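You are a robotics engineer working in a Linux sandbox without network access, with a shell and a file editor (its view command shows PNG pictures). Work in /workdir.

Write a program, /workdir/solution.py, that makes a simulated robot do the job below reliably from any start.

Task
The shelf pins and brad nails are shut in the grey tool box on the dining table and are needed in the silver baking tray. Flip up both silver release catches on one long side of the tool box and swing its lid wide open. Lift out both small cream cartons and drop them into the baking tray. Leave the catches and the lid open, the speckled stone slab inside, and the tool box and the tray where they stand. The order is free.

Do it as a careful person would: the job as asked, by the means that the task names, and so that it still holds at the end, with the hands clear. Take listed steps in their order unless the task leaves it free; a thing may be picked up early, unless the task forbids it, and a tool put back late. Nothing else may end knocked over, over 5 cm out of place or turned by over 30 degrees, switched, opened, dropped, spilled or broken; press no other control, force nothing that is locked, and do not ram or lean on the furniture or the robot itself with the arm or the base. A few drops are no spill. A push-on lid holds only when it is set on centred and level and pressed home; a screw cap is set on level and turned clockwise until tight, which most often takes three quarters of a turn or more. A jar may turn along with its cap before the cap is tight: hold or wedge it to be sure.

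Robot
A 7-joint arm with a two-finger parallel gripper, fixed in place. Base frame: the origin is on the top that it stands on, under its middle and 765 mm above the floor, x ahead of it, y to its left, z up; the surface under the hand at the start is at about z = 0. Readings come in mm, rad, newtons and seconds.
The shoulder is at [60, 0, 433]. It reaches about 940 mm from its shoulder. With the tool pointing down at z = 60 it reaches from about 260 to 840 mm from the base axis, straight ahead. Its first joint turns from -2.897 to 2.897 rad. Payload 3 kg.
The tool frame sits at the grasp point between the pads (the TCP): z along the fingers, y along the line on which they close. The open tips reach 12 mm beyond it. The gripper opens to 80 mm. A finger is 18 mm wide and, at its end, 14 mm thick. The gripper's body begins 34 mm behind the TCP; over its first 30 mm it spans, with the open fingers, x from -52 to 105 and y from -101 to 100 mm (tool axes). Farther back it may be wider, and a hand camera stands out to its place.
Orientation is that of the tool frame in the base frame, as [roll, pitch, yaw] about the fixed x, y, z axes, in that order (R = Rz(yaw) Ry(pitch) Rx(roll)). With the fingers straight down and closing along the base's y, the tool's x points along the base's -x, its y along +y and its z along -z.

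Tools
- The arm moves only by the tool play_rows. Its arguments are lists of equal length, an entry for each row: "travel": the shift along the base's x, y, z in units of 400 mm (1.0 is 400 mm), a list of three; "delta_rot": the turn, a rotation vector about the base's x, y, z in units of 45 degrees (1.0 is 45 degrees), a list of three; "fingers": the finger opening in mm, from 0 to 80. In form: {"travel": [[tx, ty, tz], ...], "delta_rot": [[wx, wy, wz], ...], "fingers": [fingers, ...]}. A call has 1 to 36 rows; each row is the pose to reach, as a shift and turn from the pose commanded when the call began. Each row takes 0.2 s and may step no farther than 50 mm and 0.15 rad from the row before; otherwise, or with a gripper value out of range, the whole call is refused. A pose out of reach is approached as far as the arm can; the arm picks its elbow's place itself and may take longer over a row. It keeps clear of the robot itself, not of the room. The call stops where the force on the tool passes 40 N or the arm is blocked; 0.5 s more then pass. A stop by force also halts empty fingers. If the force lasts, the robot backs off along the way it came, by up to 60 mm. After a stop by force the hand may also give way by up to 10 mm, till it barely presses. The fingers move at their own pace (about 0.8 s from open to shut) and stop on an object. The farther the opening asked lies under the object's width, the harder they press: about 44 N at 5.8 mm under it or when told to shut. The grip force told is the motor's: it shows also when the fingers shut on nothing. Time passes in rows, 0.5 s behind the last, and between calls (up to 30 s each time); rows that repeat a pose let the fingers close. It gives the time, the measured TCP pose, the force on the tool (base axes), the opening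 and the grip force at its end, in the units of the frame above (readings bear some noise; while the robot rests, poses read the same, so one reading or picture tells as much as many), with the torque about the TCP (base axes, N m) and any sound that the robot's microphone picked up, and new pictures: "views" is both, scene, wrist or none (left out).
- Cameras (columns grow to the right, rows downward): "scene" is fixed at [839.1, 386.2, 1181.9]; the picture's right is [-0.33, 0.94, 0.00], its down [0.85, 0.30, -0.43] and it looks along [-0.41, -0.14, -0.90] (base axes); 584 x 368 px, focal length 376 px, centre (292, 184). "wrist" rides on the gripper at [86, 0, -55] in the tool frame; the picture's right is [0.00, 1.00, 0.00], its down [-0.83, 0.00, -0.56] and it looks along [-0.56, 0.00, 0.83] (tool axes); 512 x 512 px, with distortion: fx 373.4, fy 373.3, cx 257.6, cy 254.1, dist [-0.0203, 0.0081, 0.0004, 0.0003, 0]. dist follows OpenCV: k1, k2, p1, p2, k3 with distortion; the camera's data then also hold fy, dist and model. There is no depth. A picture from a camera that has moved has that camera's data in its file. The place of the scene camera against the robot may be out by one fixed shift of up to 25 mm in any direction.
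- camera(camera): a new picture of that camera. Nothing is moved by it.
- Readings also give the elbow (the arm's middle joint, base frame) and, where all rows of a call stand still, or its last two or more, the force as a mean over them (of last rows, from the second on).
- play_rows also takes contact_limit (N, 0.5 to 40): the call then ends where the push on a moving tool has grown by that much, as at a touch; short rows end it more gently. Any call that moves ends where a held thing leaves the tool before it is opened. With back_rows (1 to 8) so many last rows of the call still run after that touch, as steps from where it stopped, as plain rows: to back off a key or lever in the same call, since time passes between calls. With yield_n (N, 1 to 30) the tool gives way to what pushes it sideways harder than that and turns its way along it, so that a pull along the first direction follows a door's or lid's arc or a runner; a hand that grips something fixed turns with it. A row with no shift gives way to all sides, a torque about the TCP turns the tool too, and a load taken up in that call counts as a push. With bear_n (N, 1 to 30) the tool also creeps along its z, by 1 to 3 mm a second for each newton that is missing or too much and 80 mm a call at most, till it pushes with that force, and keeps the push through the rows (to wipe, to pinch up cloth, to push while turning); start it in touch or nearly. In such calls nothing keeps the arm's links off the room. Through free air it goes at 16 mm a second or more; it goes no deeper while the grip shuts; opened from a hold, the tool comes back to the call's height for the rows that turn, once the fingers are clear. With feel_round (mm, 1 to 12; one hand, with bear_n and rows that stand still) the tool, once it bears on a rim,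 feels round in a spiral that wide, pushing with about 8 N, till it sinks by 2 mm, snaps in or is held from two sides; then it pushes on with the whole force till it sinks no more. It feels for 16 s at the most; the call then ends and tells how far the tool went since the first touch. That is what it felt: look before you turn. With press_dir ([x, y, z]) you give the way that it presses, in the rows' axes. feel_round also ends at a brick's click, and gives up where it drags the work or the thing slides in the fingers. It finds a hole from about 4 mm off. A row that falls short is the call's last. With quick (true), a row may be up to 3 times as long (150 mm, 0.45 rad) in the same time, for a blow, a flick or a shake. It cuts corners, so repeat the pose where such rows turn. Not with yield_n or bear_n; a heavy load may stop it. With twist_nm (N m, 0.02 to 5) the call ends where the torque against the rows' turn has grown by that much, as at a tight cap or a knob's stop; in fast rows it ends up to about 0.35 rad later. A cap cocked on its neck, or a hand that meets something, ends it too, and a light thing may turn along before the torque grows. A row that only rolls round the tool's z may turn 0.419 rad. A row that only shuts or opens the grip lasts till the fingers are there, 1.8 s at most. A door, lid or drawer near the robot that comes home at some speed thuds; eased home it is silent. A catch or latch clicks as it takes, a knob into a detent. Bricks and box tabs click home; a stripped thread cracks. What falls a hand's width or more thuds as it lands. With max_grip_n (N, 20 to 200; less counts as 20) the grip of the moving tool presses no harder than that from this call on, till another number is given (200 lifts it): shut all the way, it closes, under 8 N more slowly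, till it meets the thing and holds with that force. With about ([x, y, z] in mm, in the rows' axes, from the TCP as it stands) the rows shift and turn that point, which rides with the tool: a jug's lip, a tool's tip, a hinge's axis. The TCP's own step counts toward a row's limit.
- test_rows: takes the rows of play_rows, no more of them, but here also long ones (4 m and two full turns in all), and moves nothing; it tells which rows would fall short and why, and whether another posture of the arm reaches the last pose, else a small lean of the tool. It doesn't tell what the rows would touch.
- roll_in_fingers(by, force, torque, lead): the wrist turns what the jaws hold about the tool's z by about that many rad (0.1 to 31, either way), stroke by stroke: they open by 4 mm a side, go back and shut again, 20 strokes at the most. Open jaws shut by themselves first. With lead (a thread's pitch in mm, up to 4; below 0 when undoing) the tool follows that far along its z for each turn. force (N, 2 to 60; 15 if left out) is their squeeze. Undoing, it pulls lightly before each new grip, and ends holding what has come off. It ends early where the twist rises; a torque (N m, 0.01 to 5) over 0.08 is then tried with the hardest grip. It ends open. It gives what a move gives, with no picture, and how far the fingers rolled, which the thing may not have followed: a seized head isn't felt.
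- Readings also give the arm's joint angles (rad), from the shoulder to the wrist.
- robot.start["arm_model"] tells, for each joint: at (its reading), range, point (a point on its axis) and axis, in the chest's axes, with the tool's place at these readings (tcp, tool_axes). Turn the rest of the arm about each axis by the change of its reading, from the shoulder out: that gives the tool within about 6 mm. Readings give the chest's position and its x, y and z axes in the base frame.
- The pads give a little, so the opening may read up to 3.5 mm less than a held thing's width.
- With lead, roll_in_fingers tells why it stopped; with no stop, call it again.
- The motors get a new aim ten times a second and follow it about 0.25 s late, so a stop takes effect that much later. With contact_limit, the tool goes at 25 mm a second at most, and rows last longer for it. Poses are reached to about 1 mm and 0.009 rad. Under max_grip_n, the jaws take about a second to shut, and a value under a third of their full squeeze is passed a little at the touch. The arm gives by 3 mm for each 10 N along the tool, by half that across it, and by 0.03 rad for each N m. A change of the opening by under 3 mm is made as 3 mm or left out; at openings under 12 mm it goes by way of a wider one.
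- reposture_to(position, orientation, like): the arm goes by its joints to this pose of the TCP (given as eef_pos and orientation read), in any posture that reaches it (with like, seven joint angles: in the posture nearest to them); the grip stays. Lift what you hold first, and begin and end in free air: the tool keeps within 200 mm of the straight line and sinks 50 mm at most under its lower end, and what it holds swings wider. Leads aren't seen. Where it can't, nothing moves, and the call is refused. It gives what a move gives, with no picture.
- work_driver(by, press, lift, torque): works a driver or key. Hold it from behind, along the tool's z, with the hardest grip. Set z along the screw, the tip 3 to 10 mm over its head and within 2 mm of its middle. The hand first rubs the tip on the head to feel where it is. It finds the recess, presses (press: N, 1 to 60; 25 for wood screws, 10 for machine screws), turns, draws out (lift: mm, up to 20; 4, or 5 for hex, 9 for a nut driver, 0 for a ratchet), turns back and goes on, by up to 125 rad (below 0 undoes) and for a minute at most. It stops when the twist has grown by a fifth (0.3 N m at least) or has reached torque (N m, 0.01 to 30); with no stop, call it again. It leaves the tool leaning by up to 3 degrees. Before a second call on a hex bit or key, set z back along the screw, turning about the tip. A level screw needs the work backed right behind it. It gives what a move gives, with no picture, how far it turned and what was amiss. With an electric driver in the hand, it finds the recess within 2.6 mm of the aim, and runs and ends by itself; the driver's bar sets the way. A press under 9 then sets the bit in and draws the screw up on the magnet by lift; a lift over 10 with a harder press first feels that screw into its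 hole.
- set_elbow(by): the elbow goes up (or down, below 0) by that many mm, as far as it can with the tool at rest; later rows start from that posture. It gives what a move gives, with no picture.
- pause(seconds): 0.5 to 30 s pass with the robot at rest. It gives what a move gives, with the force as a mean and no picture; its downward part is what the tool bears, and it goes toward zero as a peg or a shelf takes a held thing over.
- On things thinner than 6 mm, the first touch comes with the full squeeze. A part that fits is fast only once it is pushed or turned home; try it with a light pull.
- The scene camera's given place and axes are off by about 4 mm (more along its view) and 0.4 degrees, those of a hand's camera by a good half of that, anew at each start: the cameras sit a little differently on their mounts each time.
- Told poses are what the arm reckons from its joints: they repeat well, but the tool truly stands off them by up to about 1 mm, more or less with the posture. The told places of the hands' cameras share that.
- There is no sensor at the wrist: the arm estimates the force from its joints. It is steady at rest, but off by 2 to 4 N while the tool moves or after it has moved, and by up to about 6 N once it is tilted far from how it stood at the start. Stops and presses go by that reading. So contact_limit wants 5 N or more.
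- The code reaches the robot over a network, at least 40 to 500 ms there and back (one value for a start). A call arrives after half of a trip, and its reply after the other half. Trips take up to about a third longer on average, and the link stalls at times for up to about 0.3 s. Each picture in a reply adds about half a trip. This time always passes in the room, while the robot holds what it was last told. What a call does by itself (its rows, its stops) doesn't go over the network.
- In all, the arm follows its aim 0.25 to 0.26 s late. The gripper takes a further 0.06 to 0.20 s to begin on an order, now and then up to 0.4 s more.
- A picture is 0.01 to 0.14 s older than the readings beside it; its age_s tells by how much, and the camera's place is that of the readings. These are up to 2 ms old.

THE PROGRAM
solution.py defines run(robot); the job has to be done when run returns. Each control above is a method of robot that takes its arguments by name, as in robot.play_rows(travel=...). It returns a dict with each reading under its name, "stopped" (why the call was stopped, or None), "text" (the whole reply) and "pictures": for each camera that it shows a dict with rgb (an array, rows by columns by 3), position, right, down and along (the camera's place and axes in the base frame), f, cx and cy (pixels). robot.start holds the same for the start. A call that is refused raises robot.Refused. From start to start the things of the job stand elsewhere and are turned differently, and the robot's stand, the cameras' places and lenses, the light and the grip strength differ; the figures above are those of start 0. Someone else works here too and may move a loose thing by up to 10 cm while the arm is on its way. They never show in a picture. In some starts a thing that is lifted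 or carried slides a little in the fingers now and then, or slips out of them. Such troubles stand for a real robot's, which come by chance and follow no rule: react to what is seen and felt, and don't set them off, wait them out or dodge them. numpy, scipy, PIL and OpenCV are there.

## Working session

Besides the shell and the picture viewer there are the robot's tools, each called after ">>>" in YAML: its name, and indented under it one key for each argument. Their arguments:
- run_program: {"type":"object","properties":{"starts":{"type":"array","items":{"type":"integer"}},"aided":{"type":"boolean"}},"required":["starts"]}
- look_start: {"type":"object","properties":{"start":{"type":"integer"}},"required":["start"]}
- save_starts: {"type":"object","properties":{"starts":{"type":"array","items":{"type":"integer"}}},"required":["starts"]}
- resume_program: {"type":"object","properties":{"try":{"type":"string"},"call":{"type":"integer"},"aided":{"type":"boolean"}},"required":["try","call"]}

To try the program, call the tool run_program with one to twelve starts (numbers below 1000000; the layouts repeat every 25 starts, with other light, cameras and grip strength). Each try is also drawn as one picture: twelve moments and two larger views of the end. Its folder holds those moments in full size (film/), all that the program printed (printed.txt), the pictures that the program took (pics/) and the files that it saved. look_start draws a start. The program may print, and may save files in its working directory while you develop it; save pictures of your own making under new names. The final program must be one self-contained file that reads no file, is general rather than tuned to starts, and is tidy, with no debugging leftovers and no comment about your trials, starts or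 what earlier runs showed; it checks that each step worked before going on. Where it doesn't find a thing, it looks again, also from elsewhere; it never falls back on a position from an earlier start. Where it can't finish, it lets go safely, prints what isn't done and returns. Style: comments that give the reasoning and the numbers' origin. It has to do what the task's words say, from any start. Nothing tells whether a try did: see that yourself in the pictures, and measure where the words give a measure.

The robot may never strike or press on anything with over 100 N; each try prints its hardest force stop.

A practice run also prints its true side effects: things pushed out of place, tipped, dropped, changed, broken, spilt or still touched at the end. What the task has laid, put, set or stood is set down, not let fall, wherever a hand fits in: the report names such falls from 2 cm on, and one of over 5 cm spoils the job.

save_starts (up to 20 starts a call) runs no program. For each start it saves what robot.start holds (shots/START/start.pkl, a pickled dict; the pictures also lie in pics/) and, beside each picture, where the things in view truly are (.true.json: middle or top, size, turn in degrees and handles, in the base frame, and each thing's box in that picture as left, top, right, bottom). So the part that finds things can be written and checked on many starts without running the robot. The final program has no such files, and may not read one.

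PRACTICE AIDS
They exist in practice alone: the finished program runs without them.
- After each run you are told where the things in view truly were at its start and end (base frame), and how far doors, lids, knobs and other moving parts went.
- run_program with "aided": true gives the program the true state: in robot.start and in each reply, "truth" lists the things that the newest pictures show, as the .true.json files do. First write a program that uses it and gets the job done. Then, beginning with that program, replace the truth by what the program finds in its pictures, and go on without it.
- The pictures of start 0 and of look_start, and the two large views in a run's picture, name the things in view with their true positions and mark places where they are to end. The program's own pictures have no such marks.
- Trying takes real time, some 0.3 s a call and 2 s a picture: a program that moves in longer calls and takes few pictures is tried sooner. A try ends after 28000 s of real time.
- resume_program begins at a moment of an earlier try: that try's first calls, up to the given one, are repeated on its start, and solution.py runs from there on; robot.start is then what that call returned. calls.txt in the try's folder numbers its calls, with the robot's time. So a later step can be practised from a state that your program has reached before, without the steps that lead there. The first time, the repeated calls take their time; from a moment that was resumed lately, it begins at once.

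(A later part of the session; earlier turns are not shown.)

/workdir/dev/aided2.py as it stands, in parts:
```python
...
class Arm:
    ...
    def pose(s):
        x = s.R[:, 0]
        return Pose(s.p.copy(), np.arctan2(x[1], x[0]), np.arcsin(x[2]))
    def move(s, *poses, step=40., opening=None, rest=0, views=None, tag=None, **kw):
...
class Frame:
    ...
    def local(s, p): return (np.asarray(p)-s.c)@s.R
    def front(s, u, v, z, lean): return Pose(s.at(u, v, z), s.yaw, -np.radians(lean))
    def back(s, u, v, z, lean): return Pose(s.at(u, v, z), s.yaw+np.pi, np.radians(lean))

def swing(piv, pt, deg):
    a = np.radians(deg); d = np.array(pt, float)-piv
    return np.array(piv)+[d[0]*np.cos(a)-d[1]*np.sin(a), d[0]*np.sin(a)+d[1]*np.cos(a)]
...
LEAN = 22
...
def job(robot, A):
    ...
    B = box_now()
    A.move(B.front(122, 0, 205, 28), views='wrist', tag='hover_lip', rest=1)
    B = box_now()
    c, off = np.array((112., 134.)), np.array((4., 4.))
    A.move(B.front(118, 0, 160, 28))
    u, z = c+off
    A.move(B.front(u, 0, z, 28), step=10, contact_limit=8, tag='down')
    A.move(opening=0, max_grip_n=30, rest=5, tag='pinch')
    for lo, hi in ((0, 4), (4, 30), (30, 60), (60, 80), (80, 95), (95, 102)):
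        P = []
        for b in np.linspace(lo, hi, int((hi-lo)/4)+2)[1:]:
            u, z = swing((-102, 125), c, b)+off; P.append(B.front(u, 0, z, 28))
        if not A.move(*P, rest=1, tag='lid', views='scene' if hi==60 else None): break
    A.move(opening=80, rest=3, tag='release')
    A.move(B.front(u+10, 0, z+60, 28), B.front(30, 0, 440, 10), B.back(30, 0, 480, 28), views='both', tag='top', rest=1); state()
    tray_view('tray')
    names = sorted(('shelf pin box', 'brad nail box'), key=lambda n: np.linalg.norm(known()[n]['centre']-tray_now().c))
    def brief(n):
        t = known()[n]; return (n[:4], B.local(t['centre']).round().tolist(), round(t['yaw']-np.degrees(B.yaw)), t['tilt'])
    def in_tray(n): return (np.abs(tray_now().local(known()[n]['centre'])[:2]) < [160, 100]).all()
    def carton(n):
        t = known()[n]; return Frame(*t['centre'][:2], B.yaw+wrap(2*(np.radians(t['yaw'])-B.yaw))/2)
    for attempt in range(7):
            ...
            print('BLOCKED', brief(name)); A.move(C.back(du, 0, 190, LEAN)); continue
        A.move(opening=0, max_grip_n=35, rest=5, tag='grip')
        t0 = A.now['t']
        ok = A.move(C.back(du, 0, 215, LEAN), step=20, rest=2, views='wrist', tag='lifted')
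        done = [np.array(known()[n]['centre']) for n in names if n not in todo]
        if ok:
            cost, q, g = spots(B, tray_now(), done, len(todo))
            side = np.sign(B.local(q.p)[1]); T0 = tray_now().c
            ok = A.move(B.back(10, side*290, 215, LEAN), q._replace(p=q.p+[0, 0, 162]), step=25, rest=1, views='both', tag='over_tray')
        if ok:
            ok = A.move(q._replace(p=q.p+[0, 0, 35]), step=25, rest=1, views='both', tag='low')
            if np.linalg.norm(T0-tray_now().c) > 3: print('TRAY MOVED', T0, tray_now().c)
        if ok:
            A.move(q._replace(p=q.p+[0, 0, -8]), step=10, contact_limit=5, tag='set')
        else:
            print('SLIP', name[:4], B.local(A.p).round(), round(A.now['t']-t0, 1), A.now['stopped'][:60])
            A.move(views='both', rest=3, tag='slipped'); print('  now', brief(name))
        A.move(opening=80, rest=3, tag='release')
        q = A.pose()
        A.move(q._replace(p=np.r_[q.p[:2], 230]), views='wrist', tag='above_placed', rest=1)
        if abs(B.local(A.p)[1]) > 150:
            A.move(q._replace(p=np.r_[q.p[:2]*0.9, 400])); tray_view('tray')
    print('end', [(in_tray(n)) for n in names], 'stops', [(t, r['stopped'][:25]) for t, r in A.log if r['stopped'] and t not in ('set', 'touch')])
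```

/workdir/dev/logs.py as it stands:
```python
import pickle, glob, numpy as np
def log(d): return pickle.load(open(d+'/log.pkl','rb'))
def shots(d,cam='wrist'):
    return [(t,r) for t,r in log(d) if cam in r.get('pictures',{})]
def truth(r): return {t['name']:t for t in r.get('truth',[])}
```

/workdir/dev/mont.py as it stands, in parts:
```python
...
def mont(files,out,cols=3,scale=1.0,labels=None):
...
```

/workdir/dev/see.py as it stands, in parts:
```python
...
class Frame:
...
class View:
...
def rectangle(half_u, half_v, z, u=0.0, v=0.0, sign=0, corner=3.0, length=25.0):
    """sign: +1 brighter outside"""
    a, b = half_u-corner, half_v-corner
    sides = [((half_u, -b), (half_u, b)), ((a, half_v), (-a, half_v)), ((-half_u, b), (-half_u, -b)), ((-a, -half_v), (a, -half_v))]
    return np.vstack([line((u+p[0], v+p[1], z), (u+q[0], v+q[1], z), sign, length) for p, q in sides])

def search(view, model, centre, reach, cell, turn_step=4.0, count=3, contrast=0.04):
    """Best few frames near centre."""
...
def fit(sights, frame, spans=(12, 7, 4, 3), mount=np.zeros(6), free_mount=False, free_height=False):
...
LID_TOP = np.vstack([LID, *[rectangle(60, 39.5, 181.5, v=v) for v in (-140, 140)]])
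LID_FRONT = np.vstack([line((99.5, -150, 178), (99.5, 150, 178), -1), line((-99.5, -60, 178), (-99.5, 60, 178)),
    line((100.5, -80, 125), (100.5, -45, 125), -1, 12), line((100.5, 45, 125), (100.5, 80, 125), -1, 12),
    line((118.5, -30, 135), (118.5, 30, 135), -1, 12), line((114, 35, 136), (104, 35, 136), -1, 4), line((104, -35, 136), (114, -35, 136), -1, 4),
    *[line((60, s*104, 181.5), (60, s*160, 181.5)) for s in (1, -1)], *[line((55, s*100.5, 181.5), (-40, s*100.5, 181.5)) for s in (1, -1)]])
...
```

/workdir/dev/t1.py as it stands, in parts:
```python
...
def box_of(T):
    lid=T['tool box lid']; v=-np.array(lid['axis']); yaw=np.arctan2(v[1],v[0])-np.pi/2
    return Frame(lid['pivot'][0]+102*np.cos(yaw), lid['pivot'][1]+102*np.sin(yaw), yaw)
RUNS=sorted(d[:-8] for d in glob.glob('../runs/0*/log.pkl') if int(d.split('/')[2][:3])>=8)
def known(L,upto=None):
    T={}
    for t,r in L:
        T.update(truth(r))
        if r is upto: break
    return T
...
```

View /workdir/v/a.png

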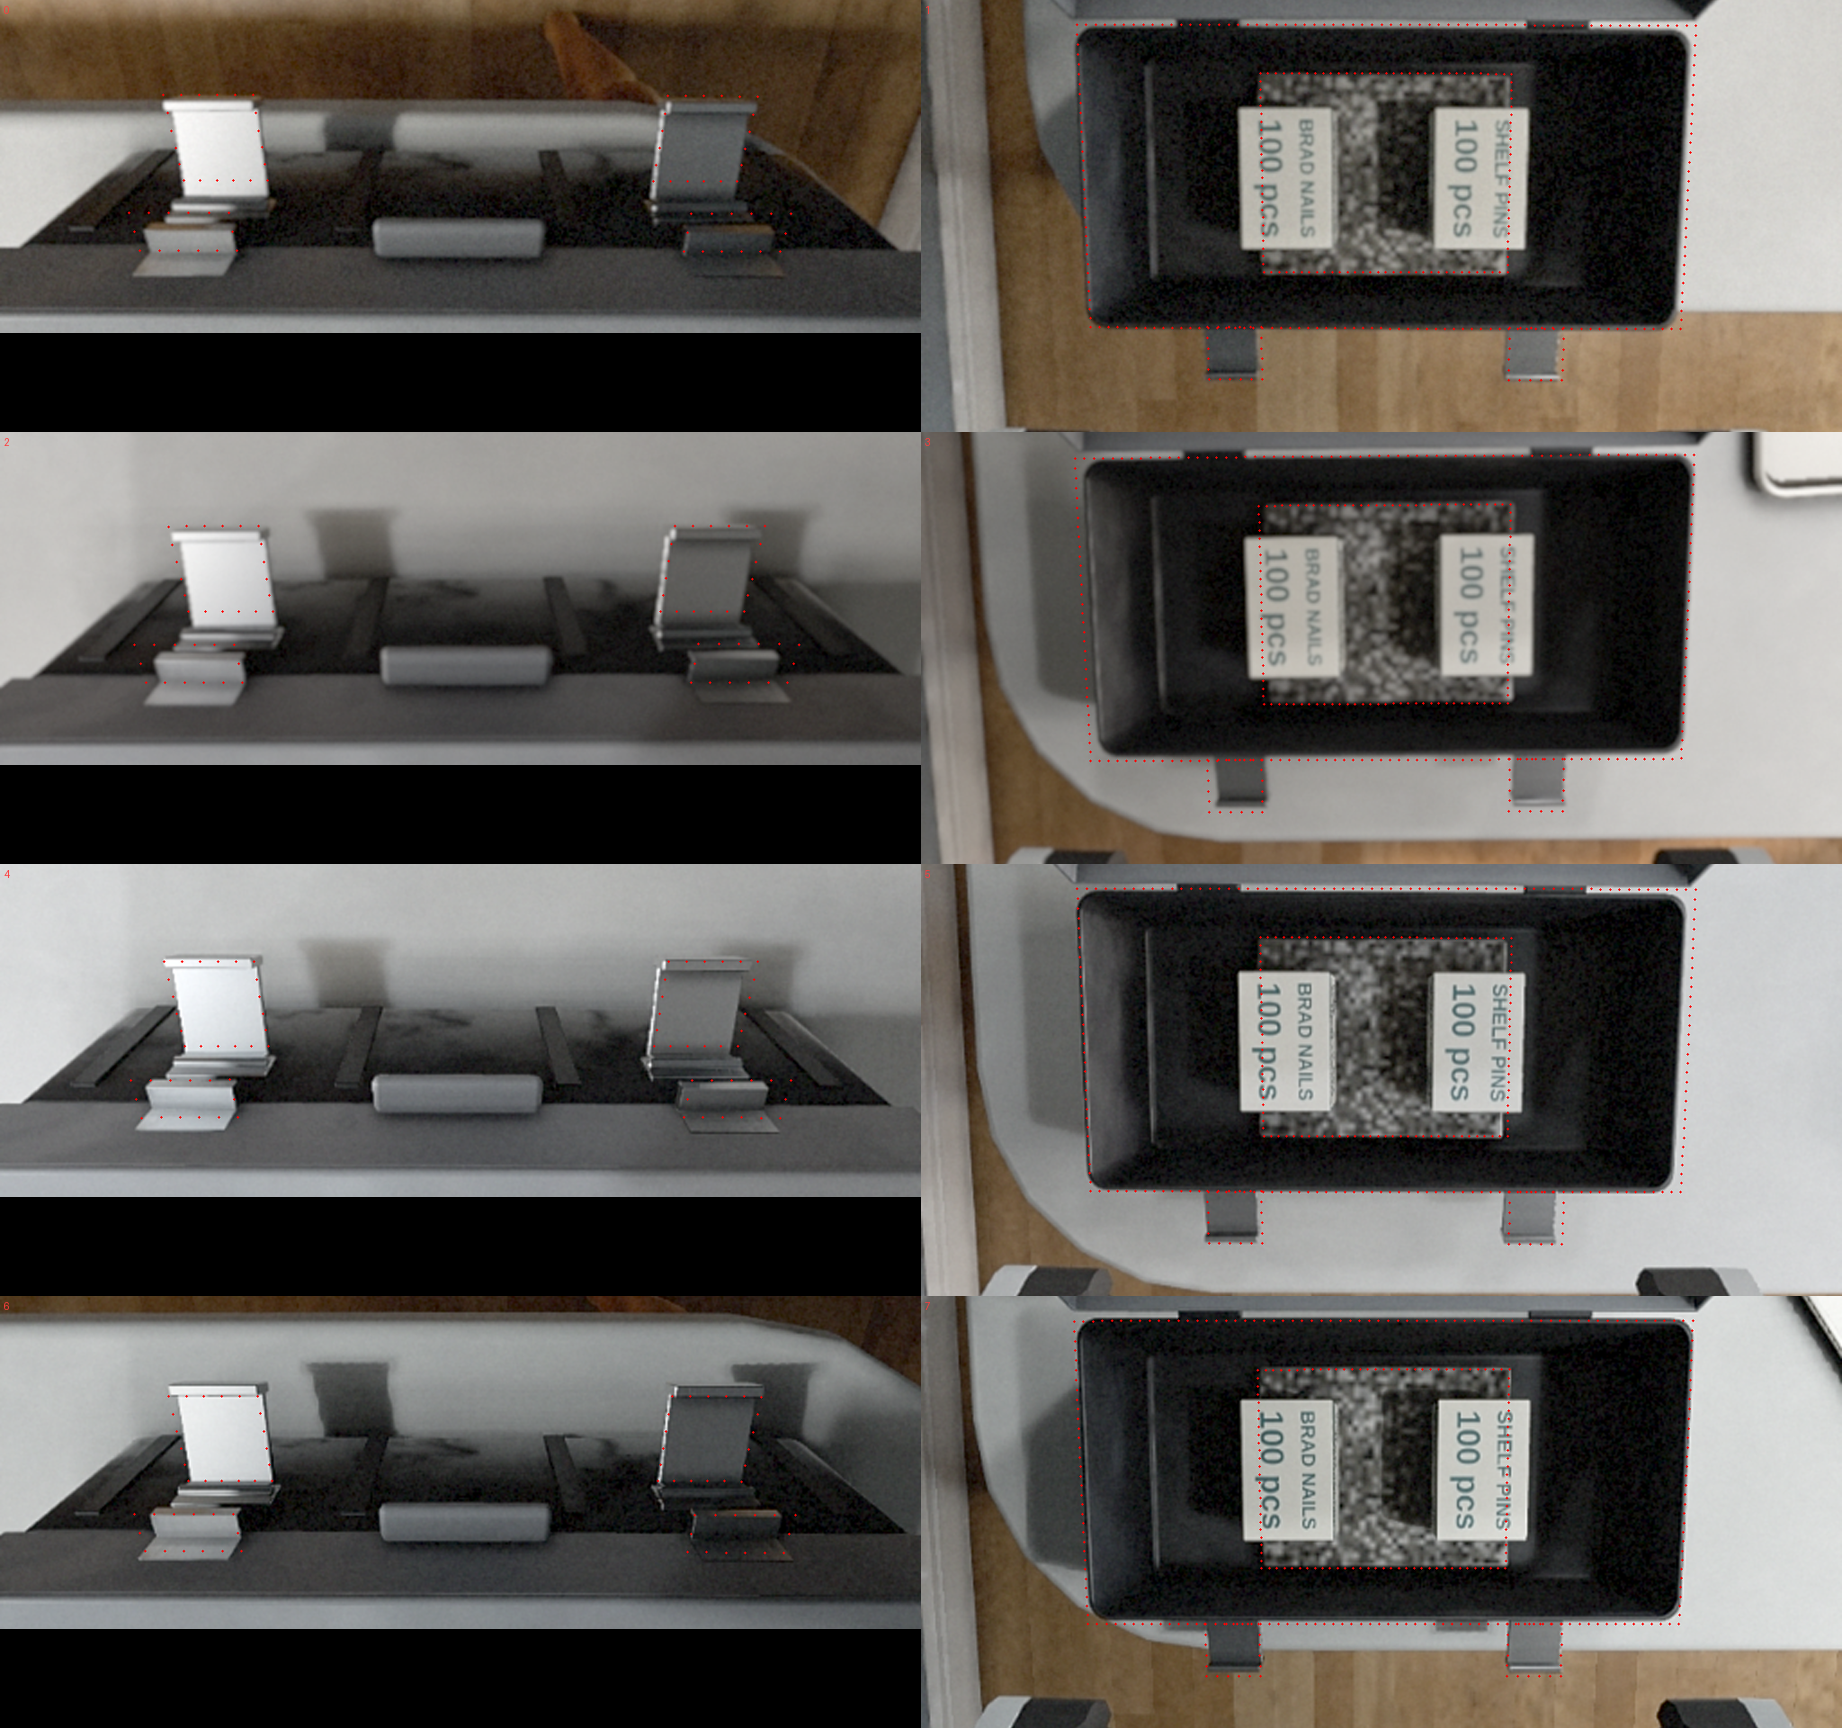

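```bash
cd /workdir/dev && cat > t7.py <<'EOF'
from t1 import *
for d in RUNS:
    L=log(d)
    print(d[8:],[(t,r['eef_pos'][2],r['finger_gap'],r['finger_force']) for t,r in L if t in('set',) or (t=='lifted' and r['stopped'])])
L=log('../runs/010_start7')
for t,r in L:
    if r['stopped'] and t=='lifted': print(r['text'][:900]); break
EOF
python t7.py; cat > t8.py <<'EOF'
from t1 import *
def wrapd(a): return (np.degrees(a)+90)%180-90
TOP=rectangle(50,32.5,0,sign=-1,length=12)
import time
for d in RUNS[:1]+RUNS[3:]:
    L=log(d)
    top=[r for t,r in L if t=='top' and r.get('pictures')][0]; fr=[r for t,r in L if t=='front' and r.get('pictures')][0]
    B=box_of(known(L,top)); a,b=View(top['pictures']['wrist']),View(fr['pictures']['wrist'])
    g,m,s2,h2=fit([(a,LID_TOP),(b,LID_FRONT)],B,free_mount=True)
    for t,r in L:
        if t in('inside','last_look') and r.get('pictures'):
            T=known(L,r); v=View(r['pictures']['wrist']); M=TOP.copy(); M[:,[2,5]]=84; t0=time.time()
            C=[T[n] for n in ('shelf pin box','brad nail box')]
            out=f'{d[8:]:12s}{t:10s}'
            for sc,f in search(v,M,B.origin,150,2.5,5,count=3):
                f,_,s,h=fit([(v,TOP)],Frame(*f.origin[:2],f.yaw,84),mount=m,free_height=True,spans=(8,5,3))
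                c=min(C,key=lambda c:np.linalg.norm(f.origin-c['centre']))
                out+=f' | {sc:.2f} s{s:.2f} h{h:.2f} {(f.origin-c["centre"]-[0,0,30]).round(0).astype(int).tolist()} {wrapd(f.yaw-np.radians(c["yaw"])):.0f}'
            if d[-1] in '0579': print(out,round(time.time()-t0,1))
EOF
python t8.py
```

```text
008_start0 [('set', 55.7, 63.5, 33.3), ('set', 54.9, 63.5, 35.1)]
008_start6 [('set', 44.6, 0.0, 25.3), ('set', 45.3, 0.0, 21.9)]
009_start1 [('set', 55.6, 63.8, 20.7), ('set', 54.9, 63.8, 20.7)]
009_start2 [('set', 55.3, 63.5, 31.9)]
009_start3 [('set', 55.2, 63.4, 32.8), ('lifted', 168.0, 32.0, 0.0)]
009_start6 [('set', 54.7, 63.7, 31.6), ('set', 55.0, 63.7, 32.3)]
010_start10 [('set', 56.0, 63.8, 22.9), ('set', 55.8, 63.8, 23.4)]
010_start11 [('set', 55.7, 63.5, 34.6), ('set', 54.1, 63.5, 34.9)]
010_start12 [('set', 55.3, 63.8, 29.3), ('set', 55.1, 63.8, 29.2)]
010_start4 [('set', 54.9, 63.7, 31.7), ('set', 54.9, 63.7, 31.5)]
010_start5 [('set', 54.5, 63.9, 23.1), ('set', 54.9, 63.9, 23.0)]
010_start7 [('set', 55.5, 63.7, 26.3), ('lifted', 177.7, 1.1, 0.2), ('lifted', 147.1, 0.0, 19.0), ('set', 55.8, 63.7, 26.1)]
010_start8 [('set', 55.2, 63.4, 34.7), ('set', 55.2, 63.4, 34.8)]
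010_start9 [('set', 55.0, 63.6, 34.0), ('set', 54.7, 63.6, 34.8)]
t: 128.3
eef_pos: [413.8, 80.5, 177.7]
orientation: [3.14, -0.382, -3.136]
force: [0.6, -0.2, 0.0]
torque: [0.03, 0.18, -0.01]
finger_gap: 1.1
finger_force: 0.2
joint angles: [0.391, 0.185, -0.182, 2.58, 0.159, 0.759, 0.065]
elbow: [192.9, 39.1, 729.1]
joints allow a turn about the tool's z of: [2.094, -3.84]
chest position: [0.1, -0.2, 433.0]
chest axes: [[1.0, 0.0, 0.0], [0.0, 1.0, 0.0], [0.0, 0.0, 1.0]]
stopped in row 6: the held thing left the tool; the commanded pose is now the measured one
008_start0  inside     | 0.94 s1.00 h1.00 [-1, 1, 4] -0 | 0.92 s1.00 h1.00 [-1, 1, 3] 0 | 0.63 s0.85 h1.00 [-27, 1, 4] 0 0.1
008_start0  inside     | 0.93 s1.00 h1.00 [-1, 1, 3] 0 | 0.62 s0.62 h1.00 [151, -20, -17] -77 | 0.60 s0.81 h1.00 [9, -47, 10] -0 0.1
010_start10 inside     | 0.95 s1.00 h1.00 [-2, -1, 3] 0 | 0.92 s1.00 h1.00 [0, 1, 3] 1 | 0.68 s0.69 h1.00 [-30, 0, -9] 1 0.1
010_start10 last_look  | 0.70 s0.88 h1.00 [0, 0, -1] 1 | 0.52 s0.62 h1.00 [-22, 16, -2] -89 | 0.47 s0.72 h0.69 [-22, -17, -2] -90 0.1
010_start10 inside     | 0.93 s1.00 h1.00 [-1, -1, 2] 1 | 0.93 s1.00 h1.00 [1, 1, 3] 1 | 0.66 s0.88 h1.00 [30, -1, 4] 1 0.1
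010_start10 last_look  | 0.71 s0.96 h1.00 [0, 1, -1] 1 | 0.42 s0.46 h1.00 [-46, 0, 0] 1 | 0.33 s0.50 h1.00 [-24, 18, 1] -88 0.1
010_start10 inside     | 0.92 s1.00 h1.00 [1, 1, 3] 1 | 0.51 s0.73 h1.00 [150, 44, -2] -89 | 0.50 s0.65 h1.00 [10, 135, 2] 1 0.1
010_start10 last_look  | 0.72 s0.92 h1.00 [0, 1, -1] 1 | 0.47 s0.65 h1.00 [-43, 18, -2] -89 | 0.38 s0.54 h1.00 [-44, -17, -1] 90 0.1
010_start5  inside     | 0.94 s1.00 h1.00 [0, 0, 2] 0 | 0.92 s1.00 h1.00 [-1, 0, 2] 0 | 0.66 s0.81 h1.00 [-27, 0, 3] 0 0.1
010_start5  last_look  | 0.63 s0.65 h1.00 [-18, 49, 0] -5 | 0.47 s0.94 h0.62 [-1, 0, 0] 0 | 0.35 s0.70 h0.77 [-41, 32, 0] 86 0.1
010_start5  inside     | 0.93 s1.00 h1.00 [-1, 0, 3] 0 | 0.90 s1.00 h1.00 [-1, 0, 2] 0 | 0.53 s0.58 h1.00 [12, 58, 2] -6 0.1
010_start5  inside     | 0.93 s1.00 h1.00 [-1, 0, 2] 0 | 0.87 s1.00 h1.00 [-1, -1, 2] 0 | 0.61 s0.85 h1.00 [1, 25, 20] -3 0.1
010_start5  last_look  | 0.74 s0.92 h1.00 [0, 0, 0] 0 | 0.45 s0.62 h1.00 [-35, 4, -2] 89 | 0.34 s0.42 h1.00 [1, -28, -1] 2 0.1
010_start5  inside     | 0.92 s1.00 h1.00 [-1, 0, 2] 0 | 0.51 s0.65 h1.00 [152, -18, 0] -90 | 0.50 s0.85 h1.00 [149, 42, 0] 87 0.1
010_start5  last_look  | 0.85 s1.00 h1.00 [0, -1, 0] 0 | 0.47 s0.65 h1.00 [-27, -1, -1] 0 | 0.40 s0.58 h0.92 [-44, 20, 0] -90 0.1
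010_start7  inside     | 0.94 s1.00 h1.00 [-1, -1, 4] 0 | 0.93 s1.00 h1.00 [-1, 1, 3] 0 | 0.67 s0.73 h1.00 [-28, -2, 6] 0 0.1
010_start7  last_look  | 0.88 s0.96 h1.00 [0, 0, -1] 0 | 0.53 s0.54 h1.00 [-42, -18, 1] -86 | 0.43 s0.74 h0.73 [-65, 0, 0] -0 0.1
010_start7  inside     | 0.93 s1.00 h1.00 [-1, 1, 3] 0 | 0.55 s0.62 h1.00 [109, 109, -1] -90 | 0.54 s0.73 h1.00 [107, 32, 4] 90 0.1
010_start7  last_look  | 0.76 s0.96 h1.00 [0, 0, -1] 0 | 0.44 s0.62 h1.00 [-45, 18, 0] -89 | 0.39 s0.54 h0.92 [-44, -22, 0] -90 0.1
010_start7  inside     | 0.92 s1.00 h1.00 [-1, 0, 3] 0 | 0.55 s0.62 h1.00 [103, 105, 0] 85 | 0.54 s0.73 h1.00 [103, 26, -1] 85 0.1
010_start7  last_look  | 0.71 s0.92 h1.00 [0, 0, -1] 0 | 0.45 s0.48 h0.96 [-48, 14, 1] 86 | 0.36 s0.42 h1.00 [-48, -21, 3] 84 0.1
010_start7  inside     | 0.92 s1.00 h1.00 [-1, 0, 3] 0 | 0.56 s0.62 h1.00 [105, 26, -7] 83 | 0.54 s0.58 h1.00 [98, 105, 3] 83 0.1
010_start7  last_look  | 0.68 s0.96 h1.00 [0, 0, -1] 0 | 0.49 s0.42 h1.00 [-50, 12, -3] 84 | 0.38 s0.42 h1.00 [-50, -27, 0] 82 0.1
010_start9  inside     | 0.95 s1.00 h1.00 [0, 1, 3] 0 | 0.94 s1.00 h1.00 [0, 2, 3] 1 | 0.61 s0.81 h1.00 [-27, 0, 4] 0 0.1
010_start9  last_look  | 0.65 s0.65 h1.00 [-3, 52, 3] -5 | 0.40 s0.86 h0.54 [1, 1, -1] -0 | 0.33 s0.50 h1.00 [16, 74, 1] 84 0.1
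010_start9  inside     | 0.95 s1.00 h1.00 [-1, 2, 4] 0 | 0.91 s1.00 h1.00 [0, 0, 3] -0 | 0.56 s0.65 h1.00 [26, 3, 5] -0 0.1
010_start9  inside     | 0.95 s1.00 h1.00 [0, 2, 3] 0 | 0.87 s1.00 h1.00 [0, 0, 3] -0 | 0.61 s0.77 h1.00 [-3, 28, -2] -4 0.1
010_start9  last_look  | 0.69 s1.00 h1.00 [1, 1, -1] -0 | 0.44 s0.50 h1.00 [-2, 31, -1] 0 | 0.43 s0.42 h1.00 [-31, 17, 2] -90 0.1
010_start9  inside     | 0.94 s1.00 h1.00 [0, 2, 3] 1 | 0.53 s0.50 h1.00 [156, 0, -10] -90 | 0.51 s0.65 h1.00 [154, -79, -5] 90 0.1
010_start9  last_look  | 0.83 s1.00 h1.00 [0, 1, -1] 1 | 0.44 s0.46 h1.00 [-45, 17, -6] 90 | 0.34 s0.50 h1.00 [0, 27, -1] 0 0.1
```

```bash
cd /workdir/dev && python - <<'EOF'
src=open('aided2.py').read()
a=src.index("    for lo, hi in ((0, 4), (4, 30)")
b=src.index("    A.move(opening=80, rest=3, tag='release')\n    A.move(B.front(u+10")
test='''    lo = 0
    for hi in (15, 45, 75, 92, 102):
        P = []
        for b in np.linspace(lo, hi, int((hi-lo)/4)+2)[1:]:
            u, z = swing((-102, 125), c, b)+off; P.append(B.front(u, 0, z, 28))
        A.move(*P, rest=1, tag='lid')
        if hi == 102: break
        A.move(opening=80, rest=3, tag='release')
        A.move(B.front(u+10, 0, z+60, 28), B.front(150, 0, 450, 0), views='both', tag='lidpart', rest=1)
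        lo = known()['tool box lid']['now']; print('let go at', hi, 'now', lo)
        if lo > 100: break
        u, z = swing((-102, 125), c, lo)+off
        A.move(B.front(u+10, 0, z+60, 28))
        A.move(B.front(u, 0, z, 28), step=10, contact_limit=8, tag='down')
        A.move(opening=0, max_grip_n=30, rest=5, tag='pinch'); print('  regrip', A.now['finger_gap'])
'''
src=src[:a]+test+src[b:]
src=src.replace("""            ok = A.move(B.back(10, side*290, 215, LEAN), q._replace(p=q.p+[0, 0, 162]), step=25, rest=1, views='both', tag='over_tray')""",
"""            rng = np.random.default_rng(int(A.now['t']*100))
            w = B.back(10, side*290, 215, LEAN); f = rng.uniform(0, 0.5)
            w2 = w._replace(p=w.p+f*(q.p+[0, 0, 162]-w.p))
            A.move(w._replace(p=w.p-(w.p-A.p)*0.25), step=25)
            A.move(w, w2, step=25, opening=80); ok = False; A.now['stopped'] = 'injected'""")
src=src.replace("""            A.move(views='both', rest=3, tag='slipped'); print('  now', brief(name))""",
"""            A.move(views='both', rest=3, tag='slipped'); print('  now', brief(name), known()[name]['foot_top_z'], in_tray(name))
            l = B.local(known()[name]['centre']); A.move(A.pose()._replace(p=np.r_[A.p[:2], 400]))
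            for z in (400, 280): A.move(B.back(l[0]+30, l[1], z, LEAN), views='both', tag='odd', rest=1, opening=80)
            names.remove(name); continue""")
open('../solution.py','w').write(src)
EOF
```

```text
(no output)
```

>>> run_program:
  starts: [13,16,20,23]
  aided: true

```text
start 13: the program ran to its end; ended at 176 s after 72 calls; force stops 0; side effects: none; picture: runs/011_start13/film.png
truly, at the start (base frame, mm): tool box left catch middle [525.0, 38.0, 115.0], turned to 0.0 degrees (shut 0.0, open 100.0); tool box right catch middle [525.0, 262.0, 115.0], turned to 0.0 degrees (shut 0.0, open 100.0); tool box lid middle [414.0, 150.0, 170.0], turned to -0.0 degrees (shut 0.0, open 105.0); baking tray middle [335.0, 604.0, 9.0], turned 19.0 degrees
truly, at the end (base frame, mm): tool box left catch middle [538.0, 38.0, 78.0], turned to 100.0 degrees (shut 0.0, open 100.0); tool box right catch middle [538.0, 262.0, 78.0], turned to 100.0 degrees (shut 0.0, open 100.0); tool box lid middle [239.0, 150.0, 213.0], turned to 105.0 degrees (shut 0.0, open 105.0); shelf pin box middle [419.0, 426.0, 30.0], turned 0.0 degrees; baking tray middle [335.0, 604.0, 9.0], turned 19.0 degrees; brad nail box middle [420.0, 385.0, 92.0], turned 0.0 degrees; tool box middle [412.0, 150.0, 62.0], turned 90.0 degrees; quartz offcut middle [412.0, 150.0, 14.0], turned -90.0 degrees; blue-rimmed plate middle [115.0, 250.0, 21.0], turned -91.0 degrees
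truly, parts that move: tool box left catch turns from 0 (shut) to 100 (open) degrees: 0 at the start, 0 to 100 on the way, 100 at the end; tool box right catch turns from 0 (shut) to 100 (open) degrees: 0 at the start, 0 to 100 on the way, 100 at the end; tool box lid turns from 0 (shut) to 105 (open) degrees: -0 at the start, -0 to 105 on the way, 105 at the end
let go at 15 now -0.0
  regrip 70.0
let go at 45 now -0.0
  regrip 70.0
let go at 75 now 105.0
SLIP shel [-42. 334. 215.] 8.1 injected
  now ('shel', [6.0, 276.0, 30.0], 0, 0) [0.0, 60.0] False
SLIP brad [  3. 297. 215.] 8.5 injected
  now ('brad', [8.0, 235.0, 92.0], 0, 80) [54.0, 129.0] False
end [] stops [(None, 'injected'), (None, 'injected')]

start 16: the program ran to its end; ended at 153 s after 72 calls; force stops 0; side effects: none; picture: runs/011_start16/film.png
truly, at the start (base frame, mm): tool box left catch middle [653.0, -45.0, 115.0], turned to 0.0 degrees (shut 0.0, open 100.0); tool box right catch middle [653.0, 179.0, 115.0], turned to 0.0 degrees (shut 0.0, open 100.0); tool box lid middle [542.0, 67.0, 170.0], turned to -0.0 degrees (shut 0.0, open 105.0); baking tray middle [264.0, 595.0, 9.0], turned 3.0 degrees
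truly, at the end (base frame, mm): tool box left catch middle [665.0, -45.0, 78.0], turned to 100.0 degrees (shut 0.0, open 100.0); tool box right catch middle [665.0, 179.0, 78.0], turned to 100.0 degrees (shut 0.0, open 100.0); tool box lid middle [366.0, 67.0, 213.0], turned to 105.0 degrees (shut 0.0, open 105.0); shelf pin box middle [546.0, 320.0, 30.0], turned 0.0 degrees; baking tray middle [264.0, 595.0, 9.0], turned 3.0 degrees; brad nail box middle [550.0, 311.0, 93.0], turned -2.0 degrees; tool box middle [539.0, 67.0, 62.0], turned 90.0 degrees; quartz offcut middle [539.0, 67.0, 14.0], turned -90.0 degrees
truly, parts that move: tool box left catch turns from 0 (shut) to 100 (open) degrees: 0 at the start, 0 to 100 on the way, 100 at the end; tool box right catch turns from 0 (shut) to 100 (open) degrees: 0 at the start, 0 to 100 on the way, 100 at the end; tool box lid turns from 0 (shut) to 105 (open) degrees: -0 at the start, -0 to 105 on the way, 105 at the end
let go at 15 now -0.0
  regrip 70.0
let go at 45 now -0.0
  regrip 70.0
let go at 75 now 105.0
SLIP shel [-58. 330. 215.] 7.1 injected
  now ('shel', [6.0, 253.0, 30.0], 0, 0) [0.0, 60.0] False
SLIP brad [-162.  390.  215.] 8.7 injected
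  now ('brad', [11.0, 244.0, 93.0], -2, 90) [60.0, 125.0] False
end [] stops [(None, 'injected'), (None, 'injected')]

start 20: the program ran to its end; ended at 152 s after 72 calls; force stops 0; side effects: none; picture: runs/011_start20/film.png
truly, at the start (base frame, mm): tool box left catch middle [653.0, 87.0, 115.0], turned to 0.0 degrees (shut 0.0, open 100.0); tool box right catch middle [653.0, 311.0, 115.0], turned to 0.0 degrees (shut 0.0, open 100.0); tool box lid middle [542.0, 199.0, 170.0], turned to -0.0 degrees (shut 0.0, open 105.0); baking tray middle [516.0, 649.0, 9.0], turned -1.0 degrees
truly, at the end (base frame, mm): tool box left catch middle [665.0, 86.0, 78.0], turned to 100.0 degrees (shut 0.0, open 100.0); tool box right catch middle [666.0, 310.0, 78.0], turned to 100.0 degrees (shut 0.0, open 100.0); tool box lid middle [367.0, 199.0, 213.0], turned to 105.0 degrees (shut 0.0, open 105.0); shelf pin box middle [546.0, 443.0, 30.0], turned -3.0 degrees; baking tray middle [516.0, 649.0, 9.0], turned -1.0 degrees; brad nail box middle [546.0, 455.0, 93.0], turned -1.0 degrees; tool box middle [540.0, 199.0, 62.0], turned 90.0 degrees; quartz offcut middle [540.0, 199.0, 14.0], turned -90.0 degrees
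truly, parts that move: tool box left catch turns from 0 (shut) to 100 (open) degrees: 0 at the start, 0 to 100 on the way, 100 at the end; tool box right catch turns from 0 (shut) to 100 (open) degrees: 0 at the start, 0 to 100 on the way, 100 at the end; tool box lid turns from 0 (shut) to 105 (open) degrees: -0 at the start, -0 to 105 on the way, 105 at the end
let go at 15 now -0.0
  regrip 69.9
let go at 45 now -0.0
  regrip 69.9
let go at 75 now 105.0
SLIP shel [-37. 358. 215.] 6.8 injected
  now ('shel', [7.0, 241.0, 30.0], 0, 0) [0.0, 60.0] False
SLIP brad [ -0. 303. 215.] 7.3 injected
  now ('brad', [6.0, 256.0, 93.0], -1, 90) [60.0, 125.0] False
end [] stops [(None, 'injected'), (None, 'injected')]

start 23: the program ran to its end; ended at 162 s after 72 calls; force stops 0; side effects: none; picture: runs/011_start23/film.png
truly, at the start (base frame, mm): tool box left catch middle [543.0, 38.0, 115.0], turned to 0.0 degrees (shut 0.0, open 100.0); tool box right catch middle [543.0, 262.0, 115.0], turned to 0.0 degrees (shut 0.0, open 100.0); tool box lid middle [432.0, 150.0, 170.0], turned to -0.0 degrees (shut 0.0, open 105.0); baking tray middle [359.0, 613.0, 9.0], turned 42.0 degrees
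truly, at the end (base frame, mm): tool box left catch middle [555.0, 38.0, 78.0], turned to 100.0 degrees (shut 0.0, open 100.0); tool box right catch middle [555.0, 262.0, 78.0], turned to 100.0 degrees (shut 0.0, open 100.0); tool box lid middle [256.0, 150.0, 213.0], turned to 105.0 degrees (shut 0.0, open 105.0); shelf pin box middle [437.0, 397.0, 30.0], turned 0.0 degrees; baking tray middle [359.0, 613.0, 9.0], turned 42.0 degrees; brad nail box middle [434.0, 389.0, 93.0], turned 1.0 degrees; tool box middle [430.0, 150.0, 62.0], turned 90.0 degrees; quartz offcut middle [430.0, 150.0, 14.0], turned -90.0 degrees
truly, parts that move: tool box left catch turns from 0 (shut) to 100 (open) degrees: 0 at the start, 0 to 100 on the way, 100 at the end; tool box right catch turns from 0 (shut) to 100 (open) degrees: 0 at the start, 0 to 100 on the way, 100 at the end; tool box lid turns from 0 (shut) to 105 (open) degrees: -0 at the start, -0 to 105 on the way, 105 at the end
let go at 15 now -0.0
  regrip 69.9
let go at 45 now -0.0
  regrip 69.9
let go at 75 now 105.0
SLIP shel [  2. 296. 215.] 6.9 injected
  now ('shel', [7.0, 245.0, 30.0], 0, 0) [0.0, 60.0] False
SLIP brad [  4. 296. 215.] 7.8 injected
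  now ('brad', [4.0, 239.0, 93.0], 1, 90) [60.0, 125.0] False
end [] stops [(None, 'injected'), (None, 'injected')]
```

```bash
cd /workdir/dev && python -c "
from logs import *; from mont import mont
ims=[];labs=[]
for s in (13,16,20,23):
    S=shots(f'../runs/011_start{s}')
    for t,r in S:
        if t=='odd': ims.append(r['pictures']['wrist']['rgb']);labs.append(f'{s}')
mont(ims,'../v/a.png',4,0.8,labs)
"
```

```text
(no output)
```

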